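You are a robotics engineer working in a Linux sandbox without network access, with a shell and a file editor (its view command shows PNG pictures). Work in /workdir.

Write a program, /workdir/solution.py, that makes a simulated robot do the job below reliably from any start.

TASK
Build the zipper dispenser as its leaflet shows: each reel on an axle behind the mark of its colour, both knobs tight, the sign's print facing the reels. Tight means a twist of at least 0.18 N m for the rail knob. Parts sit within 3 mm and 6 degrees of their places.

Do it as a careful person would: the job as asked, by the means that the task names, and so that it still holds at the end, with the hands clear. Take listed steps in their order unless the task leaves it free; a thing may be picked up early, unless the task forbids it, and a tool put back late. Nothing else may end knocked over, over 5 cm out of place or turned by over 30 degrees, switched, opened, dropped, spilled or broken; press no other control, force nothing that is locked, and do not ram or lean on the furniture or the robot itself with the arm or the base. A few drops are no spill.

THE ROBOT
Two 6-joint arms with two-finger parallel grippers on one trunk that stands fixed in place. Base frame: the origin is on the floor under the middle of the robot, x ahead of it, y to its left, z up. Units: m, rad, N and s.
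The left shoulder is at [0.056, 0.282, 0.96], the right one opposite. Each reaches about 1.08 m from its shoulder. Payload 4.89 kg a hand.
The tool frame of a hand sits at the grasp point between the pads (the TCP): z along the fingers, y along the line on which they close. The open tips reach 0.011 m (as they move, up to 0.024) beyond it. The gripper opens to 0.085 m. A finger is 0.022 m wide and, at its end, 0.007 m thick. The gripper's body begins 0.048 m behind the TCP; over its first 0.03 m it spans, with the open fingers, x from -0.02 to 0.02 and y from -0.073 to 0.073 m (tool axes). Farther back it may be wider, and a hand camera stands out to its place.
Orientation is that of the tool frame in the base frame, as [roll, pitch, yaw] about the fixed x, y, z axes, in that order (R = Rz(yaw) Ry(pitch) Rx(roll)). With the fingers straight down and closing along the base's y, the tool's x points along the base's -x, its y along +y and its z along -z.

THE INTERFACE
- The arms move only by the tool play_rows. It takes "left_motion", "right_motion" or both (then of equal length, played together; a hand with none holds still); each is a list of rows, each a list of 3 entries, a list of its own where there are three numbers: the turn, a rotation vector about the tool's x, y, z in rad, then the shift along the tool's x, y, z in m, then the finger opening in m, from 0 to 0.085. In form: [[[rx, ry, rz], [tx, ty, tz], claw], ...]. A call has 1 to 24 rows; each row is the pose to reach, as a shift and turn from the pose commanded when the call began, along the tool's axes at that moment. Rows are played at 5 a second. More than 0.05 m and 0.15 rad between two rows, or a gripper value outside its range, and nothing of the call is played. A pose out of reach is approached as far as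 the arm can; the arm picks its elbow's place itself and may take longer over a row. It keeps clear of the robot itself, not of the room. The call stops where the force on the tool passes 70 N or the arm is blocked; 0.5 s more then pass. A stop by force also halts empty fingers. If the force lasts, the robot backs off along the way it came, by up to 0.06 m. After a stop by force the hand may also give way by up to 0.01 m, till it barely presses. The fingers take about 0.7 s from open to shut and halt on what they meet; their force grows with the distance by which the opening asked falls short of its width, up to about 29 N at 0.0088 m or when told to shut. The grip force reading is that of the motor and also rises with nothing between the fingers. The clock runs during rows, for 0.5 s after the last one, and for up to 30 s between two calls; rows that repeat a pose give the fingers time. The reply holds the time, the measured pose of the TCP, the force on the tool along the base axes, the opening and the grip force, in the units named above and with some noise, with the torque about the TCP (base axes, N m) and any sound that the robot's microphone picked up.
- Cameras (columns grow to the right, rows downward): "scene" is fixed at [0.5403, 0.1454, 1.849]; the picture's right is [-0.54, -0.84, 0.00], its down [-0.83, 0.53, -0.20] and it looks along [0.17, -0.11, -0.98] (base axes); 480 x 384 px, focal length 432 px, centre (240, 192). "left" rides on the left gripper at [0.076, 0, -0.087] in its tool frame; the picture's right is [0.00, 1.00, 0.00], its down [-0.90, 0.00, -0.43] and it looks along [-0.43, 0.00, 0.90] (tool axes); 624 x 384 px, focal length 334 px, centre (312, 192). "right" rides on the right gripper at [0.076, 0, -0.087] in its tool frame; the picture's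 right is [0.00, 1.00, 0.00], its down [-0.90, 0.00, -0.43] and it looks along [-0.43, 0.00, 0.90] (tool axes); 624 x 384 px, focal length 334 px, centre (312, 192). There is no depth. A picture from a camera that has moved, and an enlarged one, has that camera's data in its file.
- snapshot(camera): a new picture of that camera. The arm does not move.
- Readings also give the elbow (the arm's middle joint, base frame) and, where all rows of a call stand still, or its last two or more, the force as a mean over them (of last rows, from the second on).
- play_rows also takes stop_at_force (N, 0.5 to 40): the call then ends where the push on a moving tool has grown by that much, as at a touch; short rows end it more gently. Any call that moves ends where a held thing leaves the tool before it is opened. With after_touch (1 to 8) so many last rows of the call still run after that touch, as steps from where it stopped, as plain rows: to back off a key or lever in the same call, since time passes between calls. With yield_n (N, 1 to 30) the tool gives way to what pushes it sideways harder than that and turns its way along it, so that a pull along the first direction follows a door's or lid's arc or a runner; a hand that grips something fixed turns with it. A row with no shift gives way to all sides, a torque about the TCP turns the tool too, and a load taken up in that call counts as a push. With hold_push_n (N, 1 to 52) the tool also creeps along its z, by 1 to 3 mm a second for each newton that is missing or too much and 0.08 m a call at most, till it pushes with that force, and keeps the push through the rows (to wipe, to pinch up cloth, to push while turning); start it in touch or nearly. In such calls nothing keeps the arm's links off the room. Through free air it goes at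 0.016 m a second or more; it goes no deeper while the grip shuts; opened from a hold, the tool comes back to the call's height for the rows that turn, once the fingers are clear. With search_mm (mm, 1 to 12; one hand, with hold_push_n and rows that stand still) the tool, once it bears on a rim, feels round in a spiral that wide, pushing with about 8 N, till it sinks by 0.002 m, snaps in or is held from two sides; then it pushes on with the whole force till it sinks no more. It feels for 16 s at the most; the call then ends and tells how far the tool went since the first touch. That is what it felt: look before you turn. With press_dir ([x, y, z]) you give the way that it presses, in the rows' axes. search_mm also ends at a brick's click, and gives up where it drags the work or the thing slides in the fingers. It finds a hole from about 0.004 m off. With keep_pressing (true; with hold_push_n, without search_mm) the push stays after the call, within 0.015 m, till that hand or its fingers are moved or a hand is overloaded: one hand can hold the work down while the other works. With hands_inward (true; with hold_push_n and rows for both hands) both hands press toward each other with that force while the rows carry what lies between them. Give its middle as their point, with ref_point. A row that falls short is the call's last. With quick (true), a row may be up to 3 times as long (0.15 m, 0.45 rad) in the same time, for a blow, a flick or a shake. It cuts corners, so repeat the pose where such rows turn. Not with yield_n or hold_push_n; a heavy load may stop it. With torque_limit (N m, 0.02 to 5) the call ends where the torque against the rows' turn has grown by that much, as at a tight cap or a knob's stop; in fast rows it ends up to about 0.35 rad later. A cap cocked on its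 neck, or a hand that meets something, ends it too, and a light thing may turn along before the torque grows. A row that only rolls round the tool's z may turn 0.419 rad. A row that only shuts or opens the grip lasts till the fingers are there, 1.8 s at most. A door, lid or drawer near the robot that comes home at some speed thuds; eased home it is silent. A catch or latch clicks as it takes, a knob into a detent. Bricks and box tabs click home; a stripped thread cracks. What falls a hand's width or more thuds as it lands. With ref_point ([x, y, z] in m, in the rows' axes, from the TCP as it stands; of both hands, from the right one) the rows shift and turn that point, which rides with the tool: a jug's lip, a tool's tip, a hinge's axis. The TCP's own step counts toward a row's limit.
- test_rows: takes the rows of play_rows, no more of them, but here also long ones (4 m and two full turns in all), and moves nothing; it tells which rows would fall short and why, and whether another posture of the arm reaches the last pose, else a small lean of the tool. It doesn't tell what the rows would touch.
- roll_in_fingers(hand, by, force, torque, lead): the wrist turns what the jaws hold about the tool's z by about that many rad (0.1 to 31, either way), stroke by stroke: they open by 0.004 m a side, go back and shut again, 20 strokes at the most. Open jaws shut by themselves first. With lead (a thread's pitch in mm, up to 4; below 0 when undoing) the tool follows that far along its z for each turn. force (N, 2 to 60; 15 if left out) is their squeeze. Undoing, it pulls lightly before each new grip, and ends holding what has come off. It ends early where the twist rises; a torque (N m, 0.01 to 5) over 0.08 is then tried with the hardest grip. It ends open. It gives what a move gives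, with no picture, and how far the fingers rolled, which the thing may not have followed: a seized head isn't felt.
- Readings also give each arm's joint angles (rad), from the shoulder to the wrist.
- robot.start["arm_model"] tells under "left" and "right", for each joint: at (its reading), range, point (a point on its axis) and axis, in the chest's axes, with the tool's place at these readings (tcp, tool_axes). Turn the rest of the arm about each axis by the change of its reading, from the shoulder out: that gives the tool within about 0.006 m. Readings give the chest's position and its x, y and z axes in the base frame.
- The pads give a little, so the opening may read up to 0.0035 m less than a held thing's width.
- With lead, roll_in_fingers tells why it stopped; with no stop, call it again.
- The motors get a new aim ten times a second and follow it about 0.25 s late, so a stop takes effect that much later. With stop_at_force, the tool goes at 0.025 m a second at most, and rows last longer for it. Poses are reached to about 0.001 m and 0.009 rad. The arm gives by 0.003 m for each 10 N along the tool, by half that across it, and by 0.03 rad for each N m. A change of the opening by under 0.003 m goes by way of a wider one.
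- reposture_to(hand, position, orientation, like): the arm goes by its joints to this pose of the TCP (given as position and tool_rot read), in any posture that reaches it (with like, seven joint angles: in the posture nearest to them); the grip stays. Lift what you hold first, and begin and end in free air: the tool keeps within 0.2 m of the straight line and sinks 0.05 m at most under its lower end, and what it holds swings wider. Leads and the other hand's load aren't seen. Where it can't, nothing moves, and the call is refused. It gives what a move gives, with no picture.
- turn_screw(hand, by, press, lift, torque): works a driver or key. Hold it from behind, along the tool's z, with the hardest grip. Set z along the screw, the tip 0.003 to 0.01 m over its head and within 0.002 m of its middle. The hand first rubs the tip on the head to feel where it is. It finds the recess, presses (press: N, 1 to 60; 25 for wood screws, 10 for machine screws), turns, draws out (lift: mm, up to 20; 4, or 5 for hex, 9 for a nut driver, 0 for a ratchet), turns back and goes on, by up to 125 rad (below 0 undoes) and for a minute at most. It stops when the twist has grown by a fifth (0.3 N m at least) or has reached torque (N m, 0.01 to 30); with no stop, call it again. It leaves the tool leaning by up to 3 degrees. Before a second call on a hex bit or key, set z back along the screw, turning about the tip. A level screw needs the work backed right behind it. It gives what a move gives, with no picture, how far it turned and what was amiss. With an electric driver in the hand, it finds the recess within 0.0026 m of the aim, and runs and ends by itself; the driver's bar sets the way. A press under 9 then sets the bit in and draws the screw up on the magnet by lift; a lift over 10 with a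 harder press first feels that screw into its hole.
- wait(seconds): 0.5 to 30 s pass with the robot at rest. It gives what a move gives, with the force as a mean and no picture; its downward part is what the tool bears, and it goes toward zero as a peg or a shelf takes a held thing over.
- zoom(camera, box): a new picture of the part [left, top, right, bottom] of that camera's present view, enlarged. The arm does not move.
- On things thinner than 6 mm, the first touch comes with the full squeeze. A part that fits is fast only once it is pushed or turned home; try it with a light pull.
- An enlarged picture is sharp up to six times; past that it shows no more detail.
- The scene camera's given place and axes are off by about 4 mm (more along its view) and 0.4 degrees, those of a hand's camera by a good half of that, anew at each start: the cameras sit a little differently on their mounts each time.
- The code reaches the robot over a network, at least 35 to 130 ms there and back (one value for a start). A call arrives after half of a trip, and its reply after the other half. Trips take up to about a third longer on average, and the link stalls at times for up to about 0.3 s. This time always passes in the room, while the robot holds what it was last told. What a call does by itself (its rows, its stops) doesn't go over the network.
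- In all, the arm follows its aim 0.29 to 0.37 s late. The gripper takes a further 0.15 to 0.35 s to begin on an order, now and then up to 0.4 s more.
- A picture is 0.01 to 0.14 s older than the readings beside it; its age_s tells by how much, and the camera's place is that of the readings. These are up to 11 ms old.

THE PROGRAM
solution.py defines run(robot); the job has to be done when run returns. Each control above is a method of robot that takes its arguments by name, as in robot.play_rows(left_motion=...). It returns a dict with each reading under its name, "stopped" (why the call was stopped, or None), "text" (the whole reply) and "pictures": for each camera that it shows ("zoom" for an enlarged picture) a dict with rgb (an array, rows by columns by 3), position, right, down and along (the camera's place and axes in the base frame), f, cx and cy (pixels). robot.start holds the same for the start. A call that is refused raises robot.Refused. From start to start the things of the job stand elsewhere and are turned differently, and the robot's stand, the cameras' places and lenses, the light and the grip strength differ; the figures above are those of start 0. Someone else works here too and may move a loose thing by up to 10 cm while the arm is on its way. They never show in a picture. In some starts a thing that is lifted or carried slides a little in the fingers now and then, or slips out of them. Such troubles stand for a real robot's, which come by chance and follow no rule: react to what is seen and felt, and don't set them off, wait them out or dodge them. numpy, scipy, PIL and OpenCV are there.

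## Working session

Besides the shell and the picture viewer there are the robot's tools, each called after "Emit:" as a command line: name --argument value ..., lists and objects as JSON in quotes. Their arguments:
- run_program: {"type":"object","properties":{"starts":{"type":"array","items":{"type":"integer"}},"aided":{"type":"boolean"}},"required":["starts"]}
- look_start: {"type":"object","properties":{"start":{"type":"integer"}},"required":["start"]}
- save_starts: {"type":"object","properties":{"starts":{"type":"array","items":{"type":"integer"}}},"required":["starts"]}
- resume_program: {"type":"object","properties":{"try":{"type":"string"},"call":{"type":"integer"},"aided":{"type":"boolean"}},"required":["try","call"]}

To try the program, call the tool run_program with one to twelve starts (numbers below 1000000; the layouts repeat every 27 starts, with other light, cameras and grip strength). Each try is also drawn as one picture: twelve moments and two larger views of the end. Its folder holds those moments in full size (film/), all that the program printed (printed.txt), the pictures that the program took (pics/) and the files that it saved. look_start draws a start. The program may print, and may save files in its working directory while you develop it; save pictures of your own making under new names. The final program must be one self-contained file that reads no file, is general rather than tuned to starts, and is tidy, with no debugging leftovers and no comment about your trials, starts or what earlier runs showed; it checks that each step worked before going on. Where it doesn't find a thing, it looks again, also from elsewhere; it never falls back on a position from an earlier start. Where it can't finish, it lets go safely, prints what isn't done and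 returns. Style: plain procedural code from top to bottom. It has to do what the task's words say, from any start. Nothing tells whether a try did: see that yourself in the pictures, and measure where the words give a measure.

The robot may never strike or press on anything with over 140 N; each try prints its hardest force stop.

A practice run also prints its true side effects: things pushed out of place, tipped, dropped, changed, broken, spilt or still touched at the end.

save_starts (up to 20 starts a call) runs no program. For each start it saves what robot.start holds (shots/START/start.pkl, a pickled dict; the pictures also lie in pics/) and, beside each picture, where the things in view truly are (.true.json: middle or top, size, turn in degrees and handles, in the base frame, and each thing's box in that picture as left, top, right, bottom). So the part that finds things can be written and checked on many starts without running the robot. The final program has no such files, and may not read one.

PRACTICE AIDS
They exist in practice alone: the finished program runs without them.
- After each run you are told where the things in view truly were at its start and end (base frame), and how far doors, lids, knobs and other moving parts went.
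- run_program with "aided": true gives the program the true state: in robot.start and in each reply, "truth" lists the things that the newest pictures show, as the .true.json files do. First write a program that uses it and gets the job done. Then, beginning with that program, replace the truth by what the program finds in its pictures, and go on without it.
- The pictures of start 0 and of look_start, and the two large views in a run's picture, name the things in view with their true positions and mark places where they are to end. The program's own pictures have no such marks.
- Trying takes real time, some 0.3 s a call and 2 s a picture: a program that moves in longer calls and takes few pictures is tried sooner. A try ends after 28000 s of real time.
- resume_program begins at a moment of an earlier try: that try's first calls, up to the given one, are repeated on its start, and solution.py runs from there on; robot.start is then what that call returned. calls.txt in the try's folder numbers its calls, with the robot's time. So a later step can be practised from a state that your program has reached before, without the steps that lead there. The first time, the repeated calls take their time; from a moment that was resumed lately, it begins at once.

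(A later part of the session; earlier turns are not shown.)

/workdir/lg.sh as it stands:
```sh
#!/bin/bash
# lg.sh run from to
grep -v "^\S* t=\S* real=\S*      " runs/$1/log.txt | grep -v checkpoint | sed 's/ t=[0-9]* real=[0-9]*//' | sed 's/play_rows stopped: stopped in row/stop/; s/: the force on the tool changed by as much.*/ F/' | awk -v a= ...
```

```bash
cd /workdir; cat src/p3*.py
```

```text
# --------------------------------------------------------------- obstacles

GAPS = np.array([0, 2, 4, 7, 10, 15]) * MM
ARM_RADIUS, ARMS_APART = 0.07, 0.04
HAND_BALLS = np.array([(0, 0, -0.15, 0.05), (0, 0, -0.105, 0.06), (0.07, 0, -0.1, 0.035)]
                      + [(0, s * y, z, 0.04) for s in (1, -1) for y, z in ((0.035, -0.06), (0.02, -0.01))])
DOWN = turn(np.pi * EY)
PARKING = {"left": (0.34, -0.12, 0.16), "right": (0.34, 0, 0.16)}


def tops(solids):
    """A height map of solids alone."""
    heights = np.full(MAP_CELLS[:2], -np.inf, np.float32)
    points = cell_points(heights)[..., :2]
    for at, half, is_round in solids:
        i, j = cells_of(skin([(at, half, False)], 1.0))
        window = np.s_[i.min():i.max() + 1, j.min():j.max() + 1]
        top = top_of([(at, half, is_round)], points[window].reshape(-1, 2))
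        heights[window] = np.maximum(heights[window], top.reshape(heights[window].shape))
    return heights


def adopt(part):
    """Lets a part's model stand for what the map shows there; whatever stands on the base stays in the map."""
    top, clutter = tops(solids_of(part)), STATE["map"]["clutter"]
    near, seen = cv2.dilate(top, disc(8 * MM)), clutter.copy()
    clutter[near > 0] = np.nan
    if part["kind"] == "base":
        clutter[top > 0] = np.where(seen > near + 12 * MM, seen, STATE["map"]["tray"])[top > 0]
    STATE["map"]["fringe"] |= cv2.dilate(top, disc(20 * MM)) > 0
    STATE["parts"].append(part)


def forget(part):
    STATE["parts"] = [rest for rest in STATE["parts"] if rest is not part]


def all_solids(without=()):
    return [solid for part in STATE["parts"] if not any(part is w for w in without)
            for solid in solids_of(part)]


def obstacles(without=()):
    """Height maps of all things but these parts, grown by each gap and by the arm's radius."""
    seen = STATE["map"]["clutter"]
    specks = seen - cv2.morphologyEx(np.nan_to_num(seen), cv2.MORPH_OPEN, disc(4 * MM)) > 0.012
    heights = filled(np.where(specks & STATE["map"]["fringe"], np.nan, seen))[0]
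    heights = np.minimum(heights, STATE["map"]["heights"]) + STATE["map"]["unseen"]
    heights = np.maximum(heights, tops(all_solids(without))).astype(np.float32)
    return [cv2.dilate(heights, disc(gap)) + 0.75 * gap for gap in (*GAPS, ARM_RADIUS)]


@functools.lru_cache(None)
def hand_points(opening_mm):
    solids = hand_solids(opening_mm * MM)
    points = np.vstack([skin(solids[:12], 0.008), skin(solids[12:], 0.013)])
    return points[gap_to(solids, points) > -2 * MM].astype(np.float32)


def balls(hand, poses):
    """Spheres that cover an arm: middles for each tool pose, and radii."""
    links = arm_shape(hand, arm_joints(hand, poses)[0])[1]
    radii = np.r_[np.full(links.shape[-2], ARM_RADIUS), HAND_BALLS[:, 3]]
    return np.concatenate([links, place(poses, HAND_BALLS[:, :3])], -2), radii


def arms_apart(hand, poses, beside):
    """The distance between the arms, for each pose of one hand and all these poses of the other."""
    (ours, radii), (theirs, _) = balls(hand, poses), balls(other(hand), np.array(beside))
    apart = np.linalg.norm(ours[..., None, None, :] - theirs, axis=-1) - radii[:, None, None] - radii
    return apart.min((-1, -2, -3))


def clearance(hand, poses, opening, field, beside, load=np.zeros((0, 3)), apart=ARMS_APART, spare=0):
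    """The gap that hand and load keep at each tool pose, while the other hand is at the poses beside.

    It is -1 where hand or load lack room, -2 where the arm's links do, and -3 out of reach or at the other arm.
    The links are to keep spare room to the left, ahead and below.
    """
    flat = poses.reshape(-1, 4, 4)
    q, reached = arm_joints(hand, flat)
    gaps = np.where(reached, GAPS[-1], -3.0)
    points = np.vstack([hand_points(round(opening / MM)), load]).astype(np.float32)
    for chunk in np.array_split(np.nonzero(reached)[0], reached.sum() // 300 + 1):
        cloud = place(flat[chunk].astype(np.float32), points)
        owner, cloud = np.repeat(chunk, len(points)), cloud.reshape(-1, 3)
        for level in range(len(GAPS))[::-1]:
            close = cloud[:, 2] < field[level][cells_of(cloud)]
            owner, cloud = owner[close], cloud[close]
            gaps[owner] = GAPS[level - 1] if level else -1
        links = arm_shape(hand, q[chunk])[1]
        links = np.hstack([links, links + spare * (EX + EY - EZ)])
        gaps[chunk[np.any(links[..., 2] < field[-1][cells_of(links)], 1)]] = -2
        gaps[chunk[arms_apart(hand, flat[chunk], beside) < apart]] = -3
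    return gaps.reshape(poses.shape[:-2])


# ------------------------------------------------------------------ motion

MOTOR_STEP = np.repeat([0.7 * MM, 0.0053], 3)
JOINT_LEVERS = np.array([0.8, 0.8, 0.5, 0.3, 0.26, 0.1])


class Trouble(Exception):
    """A step went wrong.  Before the next try the part that it names is looked at, or else the whole bench."""

    def __init__(self, text, part=None):
        super().__init__(text)
        self.part = part


def other(hand):
    return HANDS[1 - HANDS.index(hand)]


def call(name, **arguments):
    reply = getattr(STATE["robot"], name)(**arguments)
    STATE["readings"].update(reply)
    for hand, part in STATE["held"].items():
        part["pose"] = tool(hand) @ part["grip"]
    return reply


def reading(hand, name):
    return np.array(STATE["readings"][f"{hand}_{name}"], float)


def tool(hand):
    turned = Rotation.from_euler("xyz", reading(hand, "tool_rot")).as_matrix()
    return STATE["stand"] @ pose(turned, reading(hand, "position"))


def shoulder(hand):
    return spot(arm_frame(hand), SHOULDER)


def parked(hand):
    return shift(shoulder(hand) + PARKING[hand]) @ DOWN


def motion(hand, poses):
    """The rows that take a hand through poses, as an argument of a call."""
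    steps = inv(STATE["aim"][hand]) @ poses
    return {f"{hand}_motion": [[spin.tolist(), step.tolist(), float(STATE["claw"][hand])]
                               for spin, step in zip(turn_vector(steps), steps[:, :3, 3])]}


def is_in_reach(hand, poses):
    """Whether the robot itself finds that it can follow a path, as far as that stays within half a turn."""
    poses = np.array(poses)[np.maximum.accumulate(angle(np.array(poses), STATE["aim"][hand])) < 2.9]
    some = poses[np.linspace(len(poses) - 1, 0, min(len(poses), 24)).astype(int)[::-1]]
    return "fall short" not in call("test_rows", **motion(hand, some))["text"]


def play(hand, poses, **options):
    """Moves a hand through poses; tells why it stopped short, if it did."""
    for first in range(0, len(poses), 22):
        batch = np.array(poses[first:first + 22])
        reply = call("play_rows", **motion(hand, batch), **options)
        stopped = reply["stopped"] or ("out of reach" if "out of reach" in reply["text"] else None)
        STATE["aim"][hand] = batch[distance(batch, tool(hand)).argmin() if stopped else -1]
        # Rows count from the commanded pose, which lies within a motor step of the measured one.
        for either in HANDS if stopped else [hand]:
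            aim, now = STATE["aim"][either], tool(either)
            off = np.r_[(aim - now)[:3, 3], turn_vector(aim @ inv(now))]
            STATE["aim"][either] = nudged(now, 0.85 * np.clip(off, -MOTOR_STEP, MOTOR_STEP), now[:3, 3])
        if stopped:
            return stopped
    return None


def set_claw(hand, opening):
    STATE["claw"][hand] = min(opening, WIDEST)
    play(hand, [STATE["aim"][hand]] * 3)
    return float(reading(hand, "grip_width"))


def eased(length, spin, stride):
    """Shares of a way, from 0 to 1, that start and end gently."""
    count = int(np.ceil(max(length / stride, spin / (3 * stride), 1)))
    t = np.cumsum([0, 0.35, 0.7] + [1] * (count - 2) + [0.7, 0.35] if count > 1 else [0, 1.0])
    return t[:, None] / t[-1]


def glide(A, B, stride, long_way=False):
    """Poses along the line from A to B; the closing line's slope changes evenly."""
    a, b = (Rotation.from_matrix((T @ DOWN)[:3, :3]).as_euler("ZXY") for T in (A, B))
    change = (b - a + np.pi) % (2 * np.pi) - np.pi
    change[0] -= long_way * np.sign(change[0]) * 2 * np.pi
    spin = np.hypot(np.hypot(change[0], change[2]), change[1]) + 0.5 * min(abs(change[0]), abs(change[2]))
    t = eased(distance(A, B), spin, stride)
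    poses = np.tile(np.eye(4), (len(t), 1, 1))
    poses[:, :3, :3] = Rotation.from_euler("ZXY", a + t * change).as_matrix()
    poses[:, :3, 3] = A[:3, 3] + t * (B - A)[:3, 3]
    return poses @ DOWN


def swing(hand, A, B, stride):
    """Poses from A to B as all joints turn evenly."""
    a, b = arm_joints(hand, np.array([A, B]))[0]
    poses = arm_shape(hand, np.linspace(a, b, 21))[0]
    t = eased(20 * distance(poses[1:], poses[:-1]).max(), 20 * angle(poses[1:], poses[:-1]).max(), stride)
    return arm_shape(hand, a + t * (b - a))[0]


def ways_up(T):
    """Directions that lead from a pose into the open: straight up, back along the fingers, aslant."""
    return np.array([EZ, -T[:3, 2]] + [EZ + lean * spot(turn(heading * EZ), -EX) for lean in (0.3, 1.0)
                                       for heading in np.radians((0, 45, -45, 90, -90, 135, -135, 180))])


def gauge(hand, field):
    """A function that gives a hand's clearance at poses, with its present load and the other hand where it is."""
    part, beside = STATE["held"].get(hand), [tool(other(hand))]
    load = skin(moved(part["grip"], MODELS[part["kind"]]["solids"]), 0.008) if part else np.zeros((0, 3))
    width = part["width"] if part else max(STATE["claw"][hand], float(reading(hand, "grip_width")))
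    return functools.partial(clearance, hand, opening=width, field=field, beside=beside, load=load,
                             apart=min(ARMS_APART, arms_apart(hand, tool(hand), beside)) - 0.005)


def wander(hand, start, goal, gap_at, margin):
    """Poses between which even swings lead from start to goal; None if none are found.

    Trees of postures grow from both ends till they meet.  A held part is not tipped far, least of all a reel's bore.
    """
    ends, chance, part = np.array([start, goal]), STATE["chance"], STATE["held"].get(hand)
    level, leeway = (part["grip"][:3, 2], 0.15) if part and part["kind"] == "reel" else (EY, 0.3 if part else 1)
    steepest = np.abs(ends[:, 2, :3] @ level).max() + leeway

    def advance(a, b):
        q = np.linspace(a, b, int(np.linalg.norm((b - a) * JOINT_LEVERS) / 0.01) + 2)
        poses = arm_shape(hand, q)[0]
        blocked = (gap_at(poses) < margin) | (np.abs(poses[:, 2, :3] @ level) > steepest)
        return q[max(blocked.argmax() - 2, 0)] if blocked.any() else b

    def grow(tree, toward):
        path = min(tree, key=lambda path: np.linalg.norm((path[-1] - toward) * JOINT_LEVERS))
        tree.append(path + [advance(path[-1], toward)])
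        return tree[-1]

    trees = [[[q]] for q in arm_joints(hand, ends)[0]]
    for n in range(300):
        own, rest = trees[n % 2], trees[1 - n % 2]
        step = chance.normal(size=6) * chance.choice((0.02, 0.05, 0.12)) / JOINT_LEVERS
        ours = grow(own, np.clip(own[chance.integers(len(own))][-1] + step, *JOINT_RANGE.T))
        theirs = grow(rest, ours[-1])
        if np.allclose(ours[-1], theirs[-1]):
            path, kept = (ours + theirs[-2::-1])[::(-1) ** n], [0]
            while kept[-1] < len(path) - 1:
                kept.append(next((m for m in range(len(path) - 1, kept[-1], -1)
                                  if np.allclose(advance(path[kept[-1]], path[m]), path[m])), kept[-1] + 1))
            return list(arm_shape(hand, np.array(path)[kept])[0])
    return None


def route(hand, goal, gap_at, margin, roundabout=False):
    """The poses of a path up, across and down that keeps a margin; None if there is none.

    Near its ends the path may be as tight as these are.
    """
    def is_free(poses, least):
        return (np.abs(np.diff(arm_joints(hand, poses)[0], axis=0)).max() < 0.3
                and all(gap_at(some).min() >= least for some in (poses[1::6], poses[1:])))

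    def legs_from(T):
        least = min(gap_at(T), 4 * MM if margin > 4 * MM else 0)
        for height in (0, 0.015, 0.03, 0.05, 0.08, 0.12, 0.17):
            ends = np.array([shift(height * way) @ T for way in ways_up(T)])
            free = (end for end in ends[gap_at(ends) >= margin] if is_free(glide(T, end, 0.012), least))
            yield from ((height, end) for end in itertools.islice(free, 1))

    def across(A, B):
        if roundabout:
            stops = wander(hand, A, B, gap_at, margin) or []
            return [swing(hand, a, b, stride) for a, b in zip(stops, stops[1:])]
        return next(([way(A, B, stride)] for way in ways if is_free(way(A, B, 0.012), margin)), [])

    start, stride, ways = tool(hand), 0.035, [glide, functools.partial(glide, long_way=True)]
    if hand not in STATE["held"]:
        stride, ways = 0.045, ways + [functools.partial(swing, hand)]
    pairs = itertools.product(legs_from(start), legs_from(goal)) if gap_at(goal) >= -1 else ()
    for (h1, A), (h2, B) in sorted(pairs, key=lambda pair: pair[0][0] + pair[1][0])[:1 if roundabout else None]:
        legs = across(A, B)
        if legs:
            legs = [glide(start, A, stride)] * (h1 > 0) + legs + [glide(B, goal, stride)] * (h2 > 0)
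            poses = [T for leg in legs for T in [*leg[1:], leg[-1]]]
            return poses if is_in_reach(hand, poses) else None
    return None


def travel(hand, goal, field=None):
    """Takes a hand to a pose through free air, warily if that pose is tight; False if no path is found."""
    field = field or obstacles([STATE["held"].get(hand)])
    for _ in range(2):
        poses = route(hand, goal, gauge(hand, field), 10 * MM)
        if poses is None and other(hand) not in STATE["held"] and distance(goal, parked(hand)) > 0:
            park(other(hand))
        gap_at = gauge(hand, field)
        for margin, roundabout in itertools.product((10 * MM, 4 * MM), (False, True)):
            poses = poses or route(hand, goal, gap_at, margin, roundabout)
        if poses is None:
            return False
        stopped = play(hand, poses) if gap_at(goal) >= 0 else play(hand, poses, stop_at_force=8)
        if not stopped:
            return True
        if stopped != "out of reach":
            break
    raise Trouble(f"the {hand} arm stopped on its way: {stopped}")


def is_parked(hand):
    return distance(tool(hand), parked(hand)) < 0.01 and angle(tool(hand), parked(hand)) < 0.1


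def park(hand):
    if not is_parked(hand) and not travel(hand, parked(hand)):
        raise Trouble(f"the {hand} arm can't get out of the way", STATE["held"].get(other(hand)))


def go_straight(hand, goal, stride=0.02, **options):
    return play(hand, [*glide(STATE["aim"][hand], goal, stride)[1:], goal], **options)


def settle(hand, goal):
    """Brings a hand that is near a pose exactly there."""
    stopped = go_straight(hand, goal, 0.004, stop_at_force=8)
    if stopped:
        raise Trouble(f"the {hand} arm stopped: {stopped}")


# ----------------------------------------------------------------- looking

def picture(hand, point=None, width=None):
    """A view by a hand's camera, enlarged to show that width (m) round a point."""
    if point is None:
        shot = call("snapshot", camera=hand)["pictures"][hand]
    else:
        lens = {"pose": tool(hand) @ CAMERA @ STATE["mount"][hand], "K": STATE["lens"][hand]["K"]}
        whole = np.array(STATE["lens"][hand]["rgb"].shape[1::-1], float)
        wanted = width * lens["K"][0, 0] / spot(inv(lens["pose"]), point)[2]
        size = whole * np.clip(wanted / whole[0], 1 / 6, 0.95)
        corner = np.clip(project(lens, point) - size / 2, 0, whole - size)
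        shot = call("zoom", camera=hand, box=np.r_[corner, corner + size].tolist())["pictures"]["zoom"]
    opening = float(reading(hand, "grip_width"))
    blockers = moved(tool(hand), finger_solids(opening))
    blockers += moved(tool(other(hand)), hand_solids(float(reading(other(hand), "grip_width"))))
    return make_view(shot, hand, blockers, opening)


def poses_that_show(eyes, point, dip=0.2):
    """For each camera place, 24 tool poses that show a point above the fingers."""
    rolls = np.array([turn(a * EZ) @ turn(-dip * EX) @ inv(CAMERA) for a in np.arange(24) * np.pi / 12])
    return np.array([frame(point - eye, EX, eye) @ rolls for eye in eyes])


def strain(q):
    """A cost for postures near the arm's limits, in which its readings are less exact."""
    return np.interp(q[..., 2], (0.2, 0.5, 0.75), (2, 0.5, 0)) + np.maximum(np.abs(q[..., 4] - np.pi / 2) - 0.7, 0)


def go_to_best(hand, poses, costs, beside=None, roll=None):
    """Moves a hand to the cheapest of these poses that is free; False if none is."""
    field = obstacles([STATE["held"].get(hand)])
    beside = beside or [parked(other(hand))]
    q = arm_joints(hand, poses)[0]
    now = arm_joints(hand, tool(hand))[0]
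    now[5] = now[5] if roll is None else roll
    costs = (costs + 0.2 * np.abs(q - now).sum(-1) + strain(q)).ravel()
    poses = poses.reshape(-1, 4, 4)
    free = np.nonzero(clearance(hand, poses, STATE["claw"][hand], field, beside) >= GAPS[-1])[0]
    return any(travel(hand, poses[n], field) for n in free[np.argsort(costs[free])][:4])


def look(hand, points, width, without=(), earlier=(), slant=0.6, busy=None):
    """A view of points from where they show well, apart from earlier views; None if there is none.

    without holds the parts on which the points lie; a flat one isn't looked at edge-on.
    busy holds the poses of the other hand, if that is to stay where it is.
    """
    if not busy and other(hand) not in STATE["held"]:
        park(other(hand))
    middle = points.mean(0)
    tilt, around = (a.ravel() for a in np.meshgrid((0.25, 0.5, 0.75, 1.0, 1.2), np.arange(16) * np.pi / 8))
    ways = np.c_[np.sin(tilt) * np.cos(around), np.sin(tilt) * np.sin(around), np.cos(tilt)]
    eyes = middle + max(0.24, 1.15 * np.ptp(points, axis=0).max()) * ways
    sight = points[:, None] + np.geomspace(0.03, 0.9, 40)[:, None] * (eyes[:, None] - points)[:, :, None]
    hidden = np.any(sight[..., 2] < obstacles([*without, *STATE["held"].values()])[0][cells_of(sight)], -1)
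    if busy:
        blockers = moved(busy[0], hand_solids(float(reading(other(hand), "grip_width"))))
        hidden |= np.array([np.isfinite(first_hit(blockers, points, eye)) for eye in eyes])
    costs = 4 * hidden.mean(1) + 1.5 * np.abs(tilt - slant)
    for part in (part for part in without if "face" in model_of(part)):
        costs += 5 * np.maximum(0.5 - np.abs(ways @ part["pose"][:3, :3] @ model_of(part)["face"]), 0)
    for view in earlier:
        costs += 3 * (ways @ unit(view["pose"][:3, 3] - middle)) ** 2
    for farther in (0, 0.2):
        if go_to_best(hand, poses_that_show(eyes + farther * ways, middle), costs[:, None], busy):
            return picture(hand, middle, width)
    return None


def nearer_hand(point):
    return min(HANDS, key=lambda hand: np.linalg.norm(shoulder(hand) - point))
```

```bash
cd /workdir; cat src/p4*.py; cat dev/vt.py; cat /tmp/b.py | head -60
```

```text
# --------------------------------------------------------------- surveying

COUNTS = {"sign": 1, "reel": 4, "rail": 1, "upright": 5, "axle": 4, "knob": 2}
# How well a fit has to be borne out; the racks' edges are much like an upright's.
CREDIBLE = collections.defaultdict(lambda: 0.49, upright=0.56)
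CERTAIN = 0.57
ROW_PITCH = 0.09
# How far from its seat a part may seem (mm); the height of a black knob shows poorly.
SEATED = {"upright": 2.8, "rail": 2.8, "knob": 4.5, "reel": 2.8, "sign": 2.2}


def face(T):
    """Turns the work frame to the heading of a pose; gives that pose in the new frame."""
    change = turn(-np.arctan2(T[1, 0], T[0, 0]) * EZ)
    STATE["stand"] = change @ STATE["stand"]
    STATE["aim"] = {hand: change @ aim for hand, aim in STATE["aim"].items()}
    return change @ T


def blank_map(base):
    """Until the bench is mapped, the arms keep high above it and the left one no farther out than it began."""
    STATE["corner"] = base + MAP_CORNER
    heights = np.full(MAP_CELLS[:2], base[2] + 0.145, np.float32)
    x, y, _ = np.moveaxis(cell_points(heights), -1, 0)
    outmost = max(shoulder("left")[1] + 0.14, spot(STATE["stand"], STATE["left start"])[1] + 0.05)
    unseen = np.clip(2 * (x - base[0] - 0.2), 0, 0.11) + 2.0 * (y > outmost)
    STATE["map"], STATE["parts"] = {"heights": heights, "clutter": heights, "unseen": unseen, "fringe": False}, []


def views_from_above():
    """Wide views of the bench from high up, for when the base hasn't been seen."""
    views = [make_view(call("snapshot", camera="scene")["pictures"]["scene"], "scene")]
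    for hand in HANDS:
        for y in STATE["chance"].uniform(-0.1, 0.1) + np.array([-0.3, -0.05]):
            eye, middle = spot(MIRROR[hand], (0.55, y, 1.25)), spot(MIRROR[hand], (0.8, y, 0.75))
            if go_to_best(hand, poses_that_show([eye], middle), 0):
                views.append(picture(hand))
        park(hand)
    return views


def find_base():
    """Locates the base, calibrates the cameras on it from close by, and reads its colour marks."""
    score, T = search_base(views_from_above() if "map" in STATE else list(STATE["lens"].values()))
    middle = face(T)[:3, 3] if score > 0.3 else np.array([0.8, 0, 0.86])
    blank_map(middle)
    if score <= 0.3:
        raise Trouble("the base is not to be seen")
    own = {hand: [] for hand in HANDS}
    for hand in HANDS:
        STATE["mount"][hand], nearer = np.eye(4), unit((shoulder(hand) - middle) * (1, 1, 0))
        for eye, roll in (((-0.2, -0.05, 0.28), 0), ((-0.05, -0.2, 0.28), -1.5), ((-0.02, -0.05, 0.33), -2.8),
                          ((-0.12, -0.12, 0.3), 1.5), ((0, -0.1, 0.32), 2.8), ((-0.2, 0.08, 0.28), 0.5)):
            eyes = middle + np.outer((1, 1.15, 1, 1, 1), spot(MIRROR[hand], eye))
            eyes += np.outer((0, 0, 0.1, 0.2, 0.3), nearer)
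            if go_to_best(hand, poses_that_show(eyes, middle), np.c_[[0, 0.2, 0.3, 0.4, 0.5]], roll=roll):
                own[hand].append(picture(hand, middle, 0.42))
        park(hand)
    if min(map(len, own.values())) < 2:
        raise Trouble("the base can't be looked at from close by")
    views = own["left"] + own["right"]
    base = {"kind": "base", "pose": search_base(views)[1], "model": dict(MODELS["base"])}
    left, right = (calibrate(hand, own[hand], base) for hand in HANDS)
    if min(left["support"], right["support"]) < 0.6 or distance(left["pose"], right["pose"]) > 5 * MM:
        raise Trouble("the base doesn't show clearly")
    STATE["base"] = dict(base, pose=shift((right["pose"] - left["pose"])[:3, 3] / 2) @ left["pose"])
    STATE["white"] = {hand: white_in(own[hand]) for hand in HANDS}
    field = np.array([(x, y, 0) for x in (-2, 0, 2) for y in (-8, -4, 0, 4, 8)]) * MM
    STATE["hues"] = {mark: hue(colour_at(views, place(on_base(mark), field))) for mark in MARKS}
    STATE["base"]["pose"] = face(STATE["base"]["pose"])
    blank_map(STATE["base"]["pose"][:3, 3])


def sweep(hand, rows):
    """Pictures from those rows of a grid over the bench that lie on a hand's side, as far out as the arm reaches."""
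    base, field, views = STATE["base"]["pose"][:3, 3], obstacles(), []
    rows = [y for y in rows if hand in (nearer_hand(base + (y + side * ROW_PITCH / 2) * EY) for side in (1, -1))]
    for n, y in enumerate(rows):
        def poses_at(x):
            return poses_that_show([base + (x, y, 0.35)], base + (0.85 * x, y, 0))

        reached = [x for x in np.arange(-0.225, 0.251, 0.025) if np.any(
            clearance(hand, poses_at(x), 0, field, [parked(other(hand))]) >= GAPS[-1])]
        if reached:
            count = int(np.ceil((reached[-1] - reached[0]) / 0.101)) + 1
            for x in np.linspace(reached[0], reached[-1], count)[::(-1) ** n]:
                # Neighbouring pictures overlap best where the camera keeps one heading.
                if go_to_best(hand, poses_at(x), -4 * poses_at(x)[..., :3, 0] @ (EX + EY)):
                    views.append(picture(hand))
    park(hand)
    return views


def riders():
    """The placed parts that aren't fast on the base."""
    return {step: part for step, part in STATE["placed"].items() if part["kind"] in ("reel", "sign")}


def follow(anchor, views, others, guess, least=0):
    """Moves a part that was pushed along the bench by least or more to where the views show it; False if they don't."""
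    seen = refit(dict(anchor, pose=guess), views, others, (0.003, 0.003, 1e-4, 1e-4, 1e-4, 0.015))
    away, turned = offness(seen, anchor["pose"])
    if seen["support"] > 0.45 and away + 0.1 * turned >= least:
        anchor["pose"] = seen["pose"]
        for part in riders().values():
            part["pose"] = STATE["base"]["pose"] @ part["seat"]
    return seen["support"] > 0.45


def against(anchor, views, others):
    """Views with their cameras' poses set by a part, once that has been followed."""
    follow(anchor, views, others, anchor["pose"], 2.5 * MM)
    return [on_anchor(view, anchor, others) for view in views]


def follow_base(views):
    """Finds the base again in views from above."""
    base = STATE["base"]
    for moved_far in (False, True):
        guess = search_base(views)[1] if moved_far else base["pose"]
        guess = shift((base["pose"] - guess)[2, 3] * EZ) @ guess
        on_top = [solid for part in riders().values() for solid in solids_of(dict(part, pose=guess @ part["seat"]))]
        near = nearest_views(views, guess[:3, 3], 8)
        if near and follow(base, near, on_top, guess):
            return
    raise Trouble("the base is not to be seen")


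def close_views(part, count, earlier=()):
    """Views of a part from several sides."""
    hand, points = nearer_hand(middle_of(part)), skin(solids_of(part), 0.012)
    points = points[points[:, 2] >= middle_of(part)[2]]
    points = points[::len(points) // 60 + 1]
    width, views = 0.05 + 1.7 * np.ptp(points, axis=0).max(), list(earlier)
    for _ in range(count):
        view = look(hand, points, width, [part], views) or look(other(hand), points, width, [part], views)
        views += [view] if view else []
    return views


def levelled(part, views, others):
    """The best fit of a knob or rail that rests on a face, since their lean and roll show poorly."""
    along = part["pose"][:3, 1] if part["kind"] == "rail" else EY
    level = frame(np.cross(np.cross(along, EZ), along), np.cross(along, EZ), middle_of(part))
    slack = (0.003,) * 3 + ((0.02, 0.005, 0.02) if part["kind"] == "rail" else (1e-4,) * 3)
    rests = [level @ turn(np.radians(roll) * EY) @ shift(-0.01 * EZ)
             for roll in range(0, 360, 90 if part["kind"] == "rail" else 180)]
    fits = [refit(dict(part, pose=T), views, others, slack, level) for T in rests]
    return max(fits, key=lambda p: p["support"] + 0.03 * p["pose"][2, 2])


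def end_for_end(knob):
    return dict(knob, pose=knob["pose"] @ shift(0.02 * EZ) @ turn(np.pi * EX))


def rival_fits(part, views, others, slack):
    """Fits that begin at several leans of a sign, or at several shifts of an axle along its length."""
    changes = {"sign": [turn(lean * EY) for lean in np.linspace(-0.12, 0.12, 13)],
               "axle": [shift(z * EZ) for z in np.linspace(-0.012, 0.012, 7)]}.get(part["kind"], ())
    return [fit(dict(part, pose=part["pose"] @ change), views, 2.5 * MM, others, slack, part["pose"])
            for change in changes]


def best_fit(part, views, others):
    """A loose part's pose in close views."""
    starts = [part, end_for_end(part)] if part["kind"] == "knob" else [part]
    fits = [refit(start, views, others, (0.004,) * 3 + (0.1,) * 3, good=0.7) for start in starts]
    best = best_of(fits + rival_fits(part, views, others, (0.002,) * 3 + (0.02,) * 3), views, others)
    best = improve(best, views, others, 0.7, 40)
    if part["kind"] in ("knob", "rail"):
        level = max((levelled(start, views, others) for start in (part, best)), key=lambda p: p["support"])
        return level if level["support"] > best["support"] - 0.1 else best
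    return best


def is_buried(part, others):
    """Whether a fit puts much of a part inside other solids or the bench."""
    points = skin(solids_of(part), 0.005)
    depths = np.minimum(gap_to(others, points), points[:, 2] - STATE["map"]["bench"])
    return np.mean(depths < -3 * MM) > 0.3


def inspect(part):
    """Fits a part to close views; False if it isn't there."""
    views, others = [], all_solids([part])
    for count, enough in ((2, 0.64), (1, CREDIBLE[part["kind"]])):
        views = close_views(part, count, views)
        best = best_fit(part, views, others) if views else {"support": 0}
        if best["support"] >= enough and not is_buried(best, others):
            part.update(best, views=views)
            return True
    STATE["refuted"].append((part["kind"], middle_of(part)))
    return False


def against_base(views):
    return against(STATE["base"], views, all_solids([STATE["base"]]))


def is_seated(part, views):
    """Whether a part sits at its seat on the base, as these views show or else closer ones."""
    for closer in (False, True):
        views = against_base(close_views(part, 3)) if closer else views
        part["pose"], others = STATE["base"]["pose"] @ part["seat"], all_solids([part])
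        if views:
            fits = [refit(part, views, others, (0.003,) * 3 + (0.02,) * 3, part["pose"])]
            seen = max(fits + rival_fits(part, views, others, (0.001,) * 3 + (0.01,) * 3), key=lambda p: p["support"])
            away = np.linalg.norm(middle_of(seen) - middle_of(part))
            if seen["support"] > 0.42 and away < SEATED[part["kind"]] * MM and offness(seen, part["pose"])[1] < 0.08:
                return True
    return False


def check_placed(views):
    """Strikes off the parts that no longer sit in their places."""
    for step, part in riders().items():
        if not is_seated(part, nearest_views(views, middle_of(part), 8)):
            del STATE["placed"][step]
            forget(part)


def find_loose_parts():
    """Looks in the map for the parts that aren't placed, lying in the usual ways or else oddly."""
    STATE["doubtful"] = []
    for odd, (kind, count) in itertools.product((False, True), COUNTS.items()):
        used = [part["kind"] for part in STATE["placed"].values()]
        count -= len(loose_parts(kind)) + used.count("reel" if kind == "axle" else kind)
        found = search_parts(kind, count + 2, STATE["parts"], odd) if count > 0 else []
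        for rank, part in enumerate(found):
            refuted = any(k == kind and np.linalg.norm(at - middle_of(part)) < 0.01 for k, at in STATE["refuted"])
            if rank < count and part["support"] > CREDIBLE[kind] and not refuted:
                adopt(part)
            else:
                STATE["doubtful"].append(part)
    STATE["doubtful"].sort(key=lambda part: -part["support"] - 0.3 * part["likeness"])


def survey():
    """Maps the bench and finds the parts."""
    blank_map(STATE["base"]["pose"][:3, 3])
    for hand in HANDS:
        set_claw(hand, 0)
    rows = np.arange(-0.54, 0.46, ROW_PITCH) + STATE["chance"].uniform(-0.02, 0.02)
    views = sweep("right", rows) + sweep("left", rows)
    follow_base(views)
    STATE["map"] = make_map(views)
    for part in [STATE["base"], *riders().values()]:
        adopt(part)
    check_placed(views)
    find_loose_parts()


def loose_parts(kind):
    placed = STATE["placed"].values()
    return [part for part in STATE["parts"] if part["kind"] == kind and not any(part is p for p in placed)]


def lies_on_base(part):
    return np.all(np.abs(spot(inv(STATE["base"]["pose"]), middle_of(part))[:2]) < (0.09, 0.155))


def confirmed_doubts(kind, wanted=bool):
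    """Looks closely at the likeliest doubtful finds of a kind, and gives those that are real."""
    for part in [part for part in STATE["doubtful"] if part["kind"] == kind and wanted(part)][:3]:
        STATE["doubtful"] = [rest for rest in STATE["doubtful"] if rest is not part]
        if gap_to(all_solids(), middle_of(part)) > 0 and inspect(part):
            adopt(part)
            yield part
import sys,pickle,time,glob,os
os.environ['OMP_NUM_THREADS']='1'
for f in sorted(glob.glob('/workdir/src/p*.py')): exec(compile(open(f).read(),f,'exec'))
from PIL import Image
np.set_printoptions(precision=2,suppress=True,linewidth=200)
def save(ims,cols=1,name='/tmp/a.png'):
    w=max(i.shape[1] for i in ims);h=max(i.shape[0] for i in ims)
    M=np.zeros((h*((len(ims)+cols-1)//cols),w*cols,3),np.uint8)
    for k,i in enumerate(ims):
        if i.ndim==2: i=np.dstack([i]*3)
        M[(k//cols)*h:(k//cols)*h+i.shape[0],(k%cols)*w:(k%cols)*w+i.shape[1]]=i
    Image.fromarray(M).save(name)
def hcol(H):
    im=cv2.applyColorMap(np.clip((np.nan_to_num(H,nan=0.72)-0.72)*1750,0,255).astype(np.uint8),cv2.COLORMAP_TURBO)[::-1,::-1,::-1].copy()
    return im
def ccol(C): return np.clip(C*220,0,255).astype(np.uint8)[::-1,::-1].copy()
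def reset():
    STATE.clear();STATE.update(stand=np.eye(4),mount={c:np.eye(4) for c in HANDS+('scene',)},white={c:np.full(3,200.) for c in HANDS+('scene',)})
def draw(view,parts,others=(),k=1):
    im=cv2.resize(view['rgb'],None,fx=k,fy=k,interpolation=cv2.INTER_CUBIC)
    for part in parts:
        pts,miss,_,pix,found=match_edges(part,view,1.2*MM,others)
        ok=(found>0.3)&(np.abs(miss)<np.hypot(0.7*pix,0.35*MM))
        for p,o in zip((project(view,pts)+0.5)*k-0.5,ok): cv2.circle(im,tuple(int(round(x*16)) for x in p),16,(0,255,0) if o else (255,0,0),-1,cv2.LINE_AA,4)
    return im
exec(open('/workdir/dev/tail_common.py').read())
import json
def load_view(run,n,hand,width):
    zs=[int(l.split()[0]) for l in open(f'/workdir/runs/{run}/calls.txt') if l.split()[-1]=='zoom']
    fs=sorted(glob.glob(f'/workdir/runs/{run}/pics/*_zoom.json'),key=lambda f:int(os.path.basename(f).split('_')[0]));assert len(fs)==len(zs),(len(fs),len(zs))
    f=fs[np.searchsorted(zs,n)]
    d=json.load(open(f));d['rgb']=np.array(Image.open(f[:-4]+'png').convert('RGB'))
    v=make_view(d,hand);T=v['given']@inv(CAMERA)
    v['blockers']=moved(T,finger_solids(width));v['opening']=width
    return v,T
def set_tool(hand,T,width):
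    STATE['readings'].update({hand+'_position':T[:3,3],hand+'_tool_rot':Rotation.from_matrix(T[:3,:3]).as_euler('xyz'),hand+'_grip_width':width})
exec(open('/workdir/dev/vt.py').read())
class Fake:
    def __init__(s): s.n=0
    def test_rows(s,**k): return {'text':''}
    def play_rows(s,**k):
        r={'text':'','stopped':None}
        for h in HANDS:
            if h+'_motion' in k:
                a,b,c=k[h+'_motion'][-1];T=inv(STATE['stand'])@STATE['aim'][h]@pose(turn(np.array(a))[:3,:3],b)
                r.update({h+'_position':T[:3,3],h+'_tool_rot':Rotation.from_matrix(T[:3,:3]).as_euler('xyz'),h+'_grip_width':c})
        return r
def picture(hand,point=None,width=None):
    T=tool(hand)@CAMERA;return {'pose':T,'q':arm_joints(hand,tool(hand))[0]}
restore('/workdir/runs/029_start32/ck_241_upright.pkl');STATE['robot']=Fake()
STATE['stand']=shift((0,0.15,0))@turn(-np.pi/4*EZ)
for h in HANDS:
    set_tool(h,inv(STATE['stand'])@parked(h),0);STATE['aim'][h]=tool(h);print(h,shoulder(h),arm_joints(h,tool(h)))
print('bench end',STATE['map']['unseen'].shape,cell_points(STATE['map']['heights'])[0,np.argmax(STATE['map']['unseen'][100]>1.5),1]-0.15)
base=STATE['base']
def rep(part,goals,ways,**k):
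    t=time.time();p=plan_move(part,goals,ways,k.get('most_lean',MOST_LEAN))
    print(show(part),'->',p.get('hand'),round(p['cost'],2),p.get('rest'),'q',arm_joints(p['hand'],p['from']@inv(p['grip']))[0] if 'from' in p else '',round(time.time()-t,1))
for n,u in enumerate(loose_parts('upright')): rep(u,same_poses('upright',on_base(MORTISES[n])),0.022*EZ)
rep(loose_parts('rail')[0],same_poses('rail',on_base(RAIL_MIDDLE)),0.03*EZ)
rep(loose_parts('knob')[0],same_poses('knob',on_base(STUDS[0],14)),0.017*EZ,most_lean=0.05)
rep(loose_parts('sign')[0],on_base(SIGN_SLOT,-SLOT_DEPTH)[None],0.02*EZ,most_lean=1.45)
for r in loose_parts('reel'):
    goals=same_poses('axle',r['pose']);print('reel',middle_of(r))
    for a in loose_parts('axle'): rep(a,goals,0.043*goals[:,:3,2])
    rep(r,same_poses('reel',base['pose']@shift(np.array([11,84,50])*MM)@turn(np.pi/2*EX)),0.028*EZ)
    v=look('right',skin(solids_of(r),0.02),0.17,(),(),0.9,[parked('left')]);print('   right look',v and (v['pose'][:3,3]-middle_of(r),v['q']))
```

```bash
cd /workdir; grep -h "take_aim sign" runs/0[23]*/log.txt | cut -c1-130 | tail -40; ./lg.sh 032_start20 540 580 260; sed -n '566,578p' runs/032_start20/calls.txt
```

```text
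[769 t=1960 real=2623]  fingers take_aim sign  n 163 sup 0.80 w 4.8 moved [ 0.4 -0.8 -1.1] [-0.1 -0.  -0.2] off square 0.2 r 0.70 
[714 t=1777 real=2419]  fingers take_aim sign  n 166 sup 0.80 w 4.8 moved [-0.1 -0.7 -0.9] [-0.2  0.  -0.1] off square 0.2 r 0.79 
[725 t=1797 real=2444]  fingers take_aim sign  n 158 sup 0.71 w 4.8 moved [ 1.   0.1 -0.3] [-0.2  1.2  0.2] off square 1.4 r 0.79 
[915 t=2244 real=2841]  fingers take_aim sign  n 169 sup 0.70 w 4.6 moved [-0.7  0.4 -1. ] [-0.1  0.2 -0.1] off square 0.2 r 0.78 
[974 t=2388 real=2959]  fingers take_aim sign  n 136 sup 0.77 w 4.9 moved [ 0.6  0.6 -0.7] [ 0.4  0.2 -0.1] off square 0.3 l 0.63 
[957 t=2182 real=2795]  fingers take_aim sign SLIPPED n 167 sup 0.76 w 4.7 moved [-0.6  0.3 -2.5] [-0.3 -0.6 -0. ] off square 0.7 
[1445 t=2226 real=3170]  fingers take_aim sign  n 170 sup 0.77 w 4.8 moved [ 0.7 -0.1 -0.7] [-0.3  0.  -0. ] off square 0.2 r 0.70
[1507 t=2636 real=2970]  fingers take_aim sign  n 166 sup 0.77 w 4.7 moved [ 0.2 -0.2 -0.8] [-0.2  0.1  0. ] off square 0.1 r 0.73
[1500 t=2527 real=2960]  fingers take_aim sign  n 154 sup 0.72 w 5.3 moved [ 0.4  1.5 -0.9] [ 0.2  0.1 -0.2] off square 0.3 r 0.69
[1267 t=2261 real=2551]  fingers take_aim sign  n 168 sup 0.82 w 4.7 moved [-0.3  0.9 -0.9] [ 0.   0.2 -0.1] off square 0.2 r 0.73
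[1326 t=2364 real=2627]  fingers take_aim sign  n 142 sup 0.73 w 4.8 moved [-0.3 -0.9 -0.8] [0.1 0.1 0.1] off square 0.3 l 0.78 [ 
[949 t=1834 real=1955]  fingers take_aim sign  n 159 sup 0.75 w 4.7 moved [ 0.2  1.  -0.3] [-0.  -0.1 -0.2] off square 0.2 r 0.58 
[1006 t=1930 real=2030]  fingers take_aim sign  n 148 sup 0.83 w 4.7 moved [ 0.5  0.3 -1.5] [-0.2  0.1 -0.4] off square 0.6 l 0.70
[1064 t=2026 real=2102]  fingers take_aim sign  n 128 sup 0.78 w 4.7 moved [-0.1 -0.  -1.3] [ 0.  -0.1 -0.4] off square 0.5 l 0.66
[2786 t=4545 real=7297]  fingers take_aim sign SLIPPED n 164 sup 0.71 w 5.0 moved [-6.3 -0.1  1.1] [ 0.  -0.6  0.3] off square 0.8
[2799 t=4570 real=7324]  fingers take_aim sign  n 167 sup 0.80 w 5.0 moved [ 0.7  0.6 -1.2] [-0.2 -0.6 -0.4] off square 1.2 r 0.62
[2812 t=4594 real=7351]  fingers take_aim sign  n 159 sup 0.80 w 5.0 moved [ 0.6  0.1 -0.2] [ 0.1  0.9 -0.1] off square 0.3 r 0.55
[2207 t=3383 real=5688]  fingers take_aim sign  n 159 sup 0.86 w 4.6 moved [-0.9 -0.1 -0.4] [-0.3  0.1 -0. ] off square 0.2 r 0.76
[1863 t=3090 real=4906]  fingers take_aim sign SLIPPED n 164 sup 0.79 w 5.0 moved [ 0.6 -0.5 -1.3] [-0.1 -0.4  0.1] off square 0.2
[1317 t=2186 real=2994]  fingers take_aim sign SLIPPED n 34 sup 0.77 w 4.6 moved [-0.5  0.1  4.9] [ 0.1 -5.7 -0. ] off square 5.8 
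[1329 t=2196 real=3010]  fingers take_aim sign  n 34 sup 0.77 w 4.6 moved [-0.  -0.1  0.3] [-0.1 -0.1 -0.1] off square 5.9 l 0.79 
[1343 t=2217 real=3057]  fingers take_aim sign  n 34 sup 0.77 w 4.6 moved [-0.   0.   0.2] [ 0.  -0.1  0. ] off square 6.0 l 0.81 
[1357 t=2240 real=3096]  fingers take_aim sign  n 32 sup 0.76 w 4.6 moved [-0.  -0.   0.2] [-0.  -0.1 -0. ] off square 6.1 l 0.86 
[1009 t=1380 real=1711]  fingers take_aim sign  n 126 sup 0.79 w 4.6 moved [ 0.2  0.3 -1.2] [-0.   0.2 -0.2] off square 0.4 r 0.82
[540]   wander right 2 margin 4 cpu 0.0
[544]  refit follow base sup 0.71 moved [0.6 0.3 0. ] [ 0.  -0.   0.3]
[544]  fingers take_aim knob  n 82 sup 0.60 w 25.0 moved [ 0.2  0.5 -1.3] [-0.   0.1 -0. ] off square 0.4 l 0.64 [-0.3 -0.7 -1.1] r 0.66 [0.2 0.1 0. ] r 0.67 [ 0.5  0.3 -0. ] cpu 1
[547]     stop 11 (left hand) F
[547]   push left 5.5 [ 0.3  0.  -2.7] [-10. -20.   0.]
[548]     stop 3 (left hand): it sank and bears again, or is held from two sides; the commanded pose is now th
[552]     roll_in_fingers stopped: the twist at the wrist rose to the torque asked for
[554]   let go left
[556]  refit follow base sup 0.70 moved [-0.5 -0.1  0. ] [ 0.  -0.   0.1]
[556]  refit is_seated knob sup 0.69 moved [ 0.   0.4 -1.5] [-0. -0. -0.] l 0.74 [ 0.2  0.1 -0.6] r 0.67 [ 1.4  0.3 -0.1]
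[556] ===== fit_knob ((-65, -128, 0),)
[567]   wander left 2 margin 10 cpu 0.0
[569]   wander left 2 margin 4 cpu 0.0
[574] TROUBLE the left arm stopped on its way: out of reach
[574] ===== clear_hands ()
[576] ===== clear_hands ()
566 1014.4 s test_rows
567 1014.5 s test_rows
568 1014.7 s test_rows
569 1014.9 s test_rows
570 1015.0 s test_rows
571 1015.2 s test_rows
572 1019.6 s play_rows
573 1019.8 s test_rows
574 1020.7 s play_rows
575 1020.9 s test_rows
576 1024.0 s play_rows
577 1025.8 s play_rows
578 1027.1 s play_rows
```

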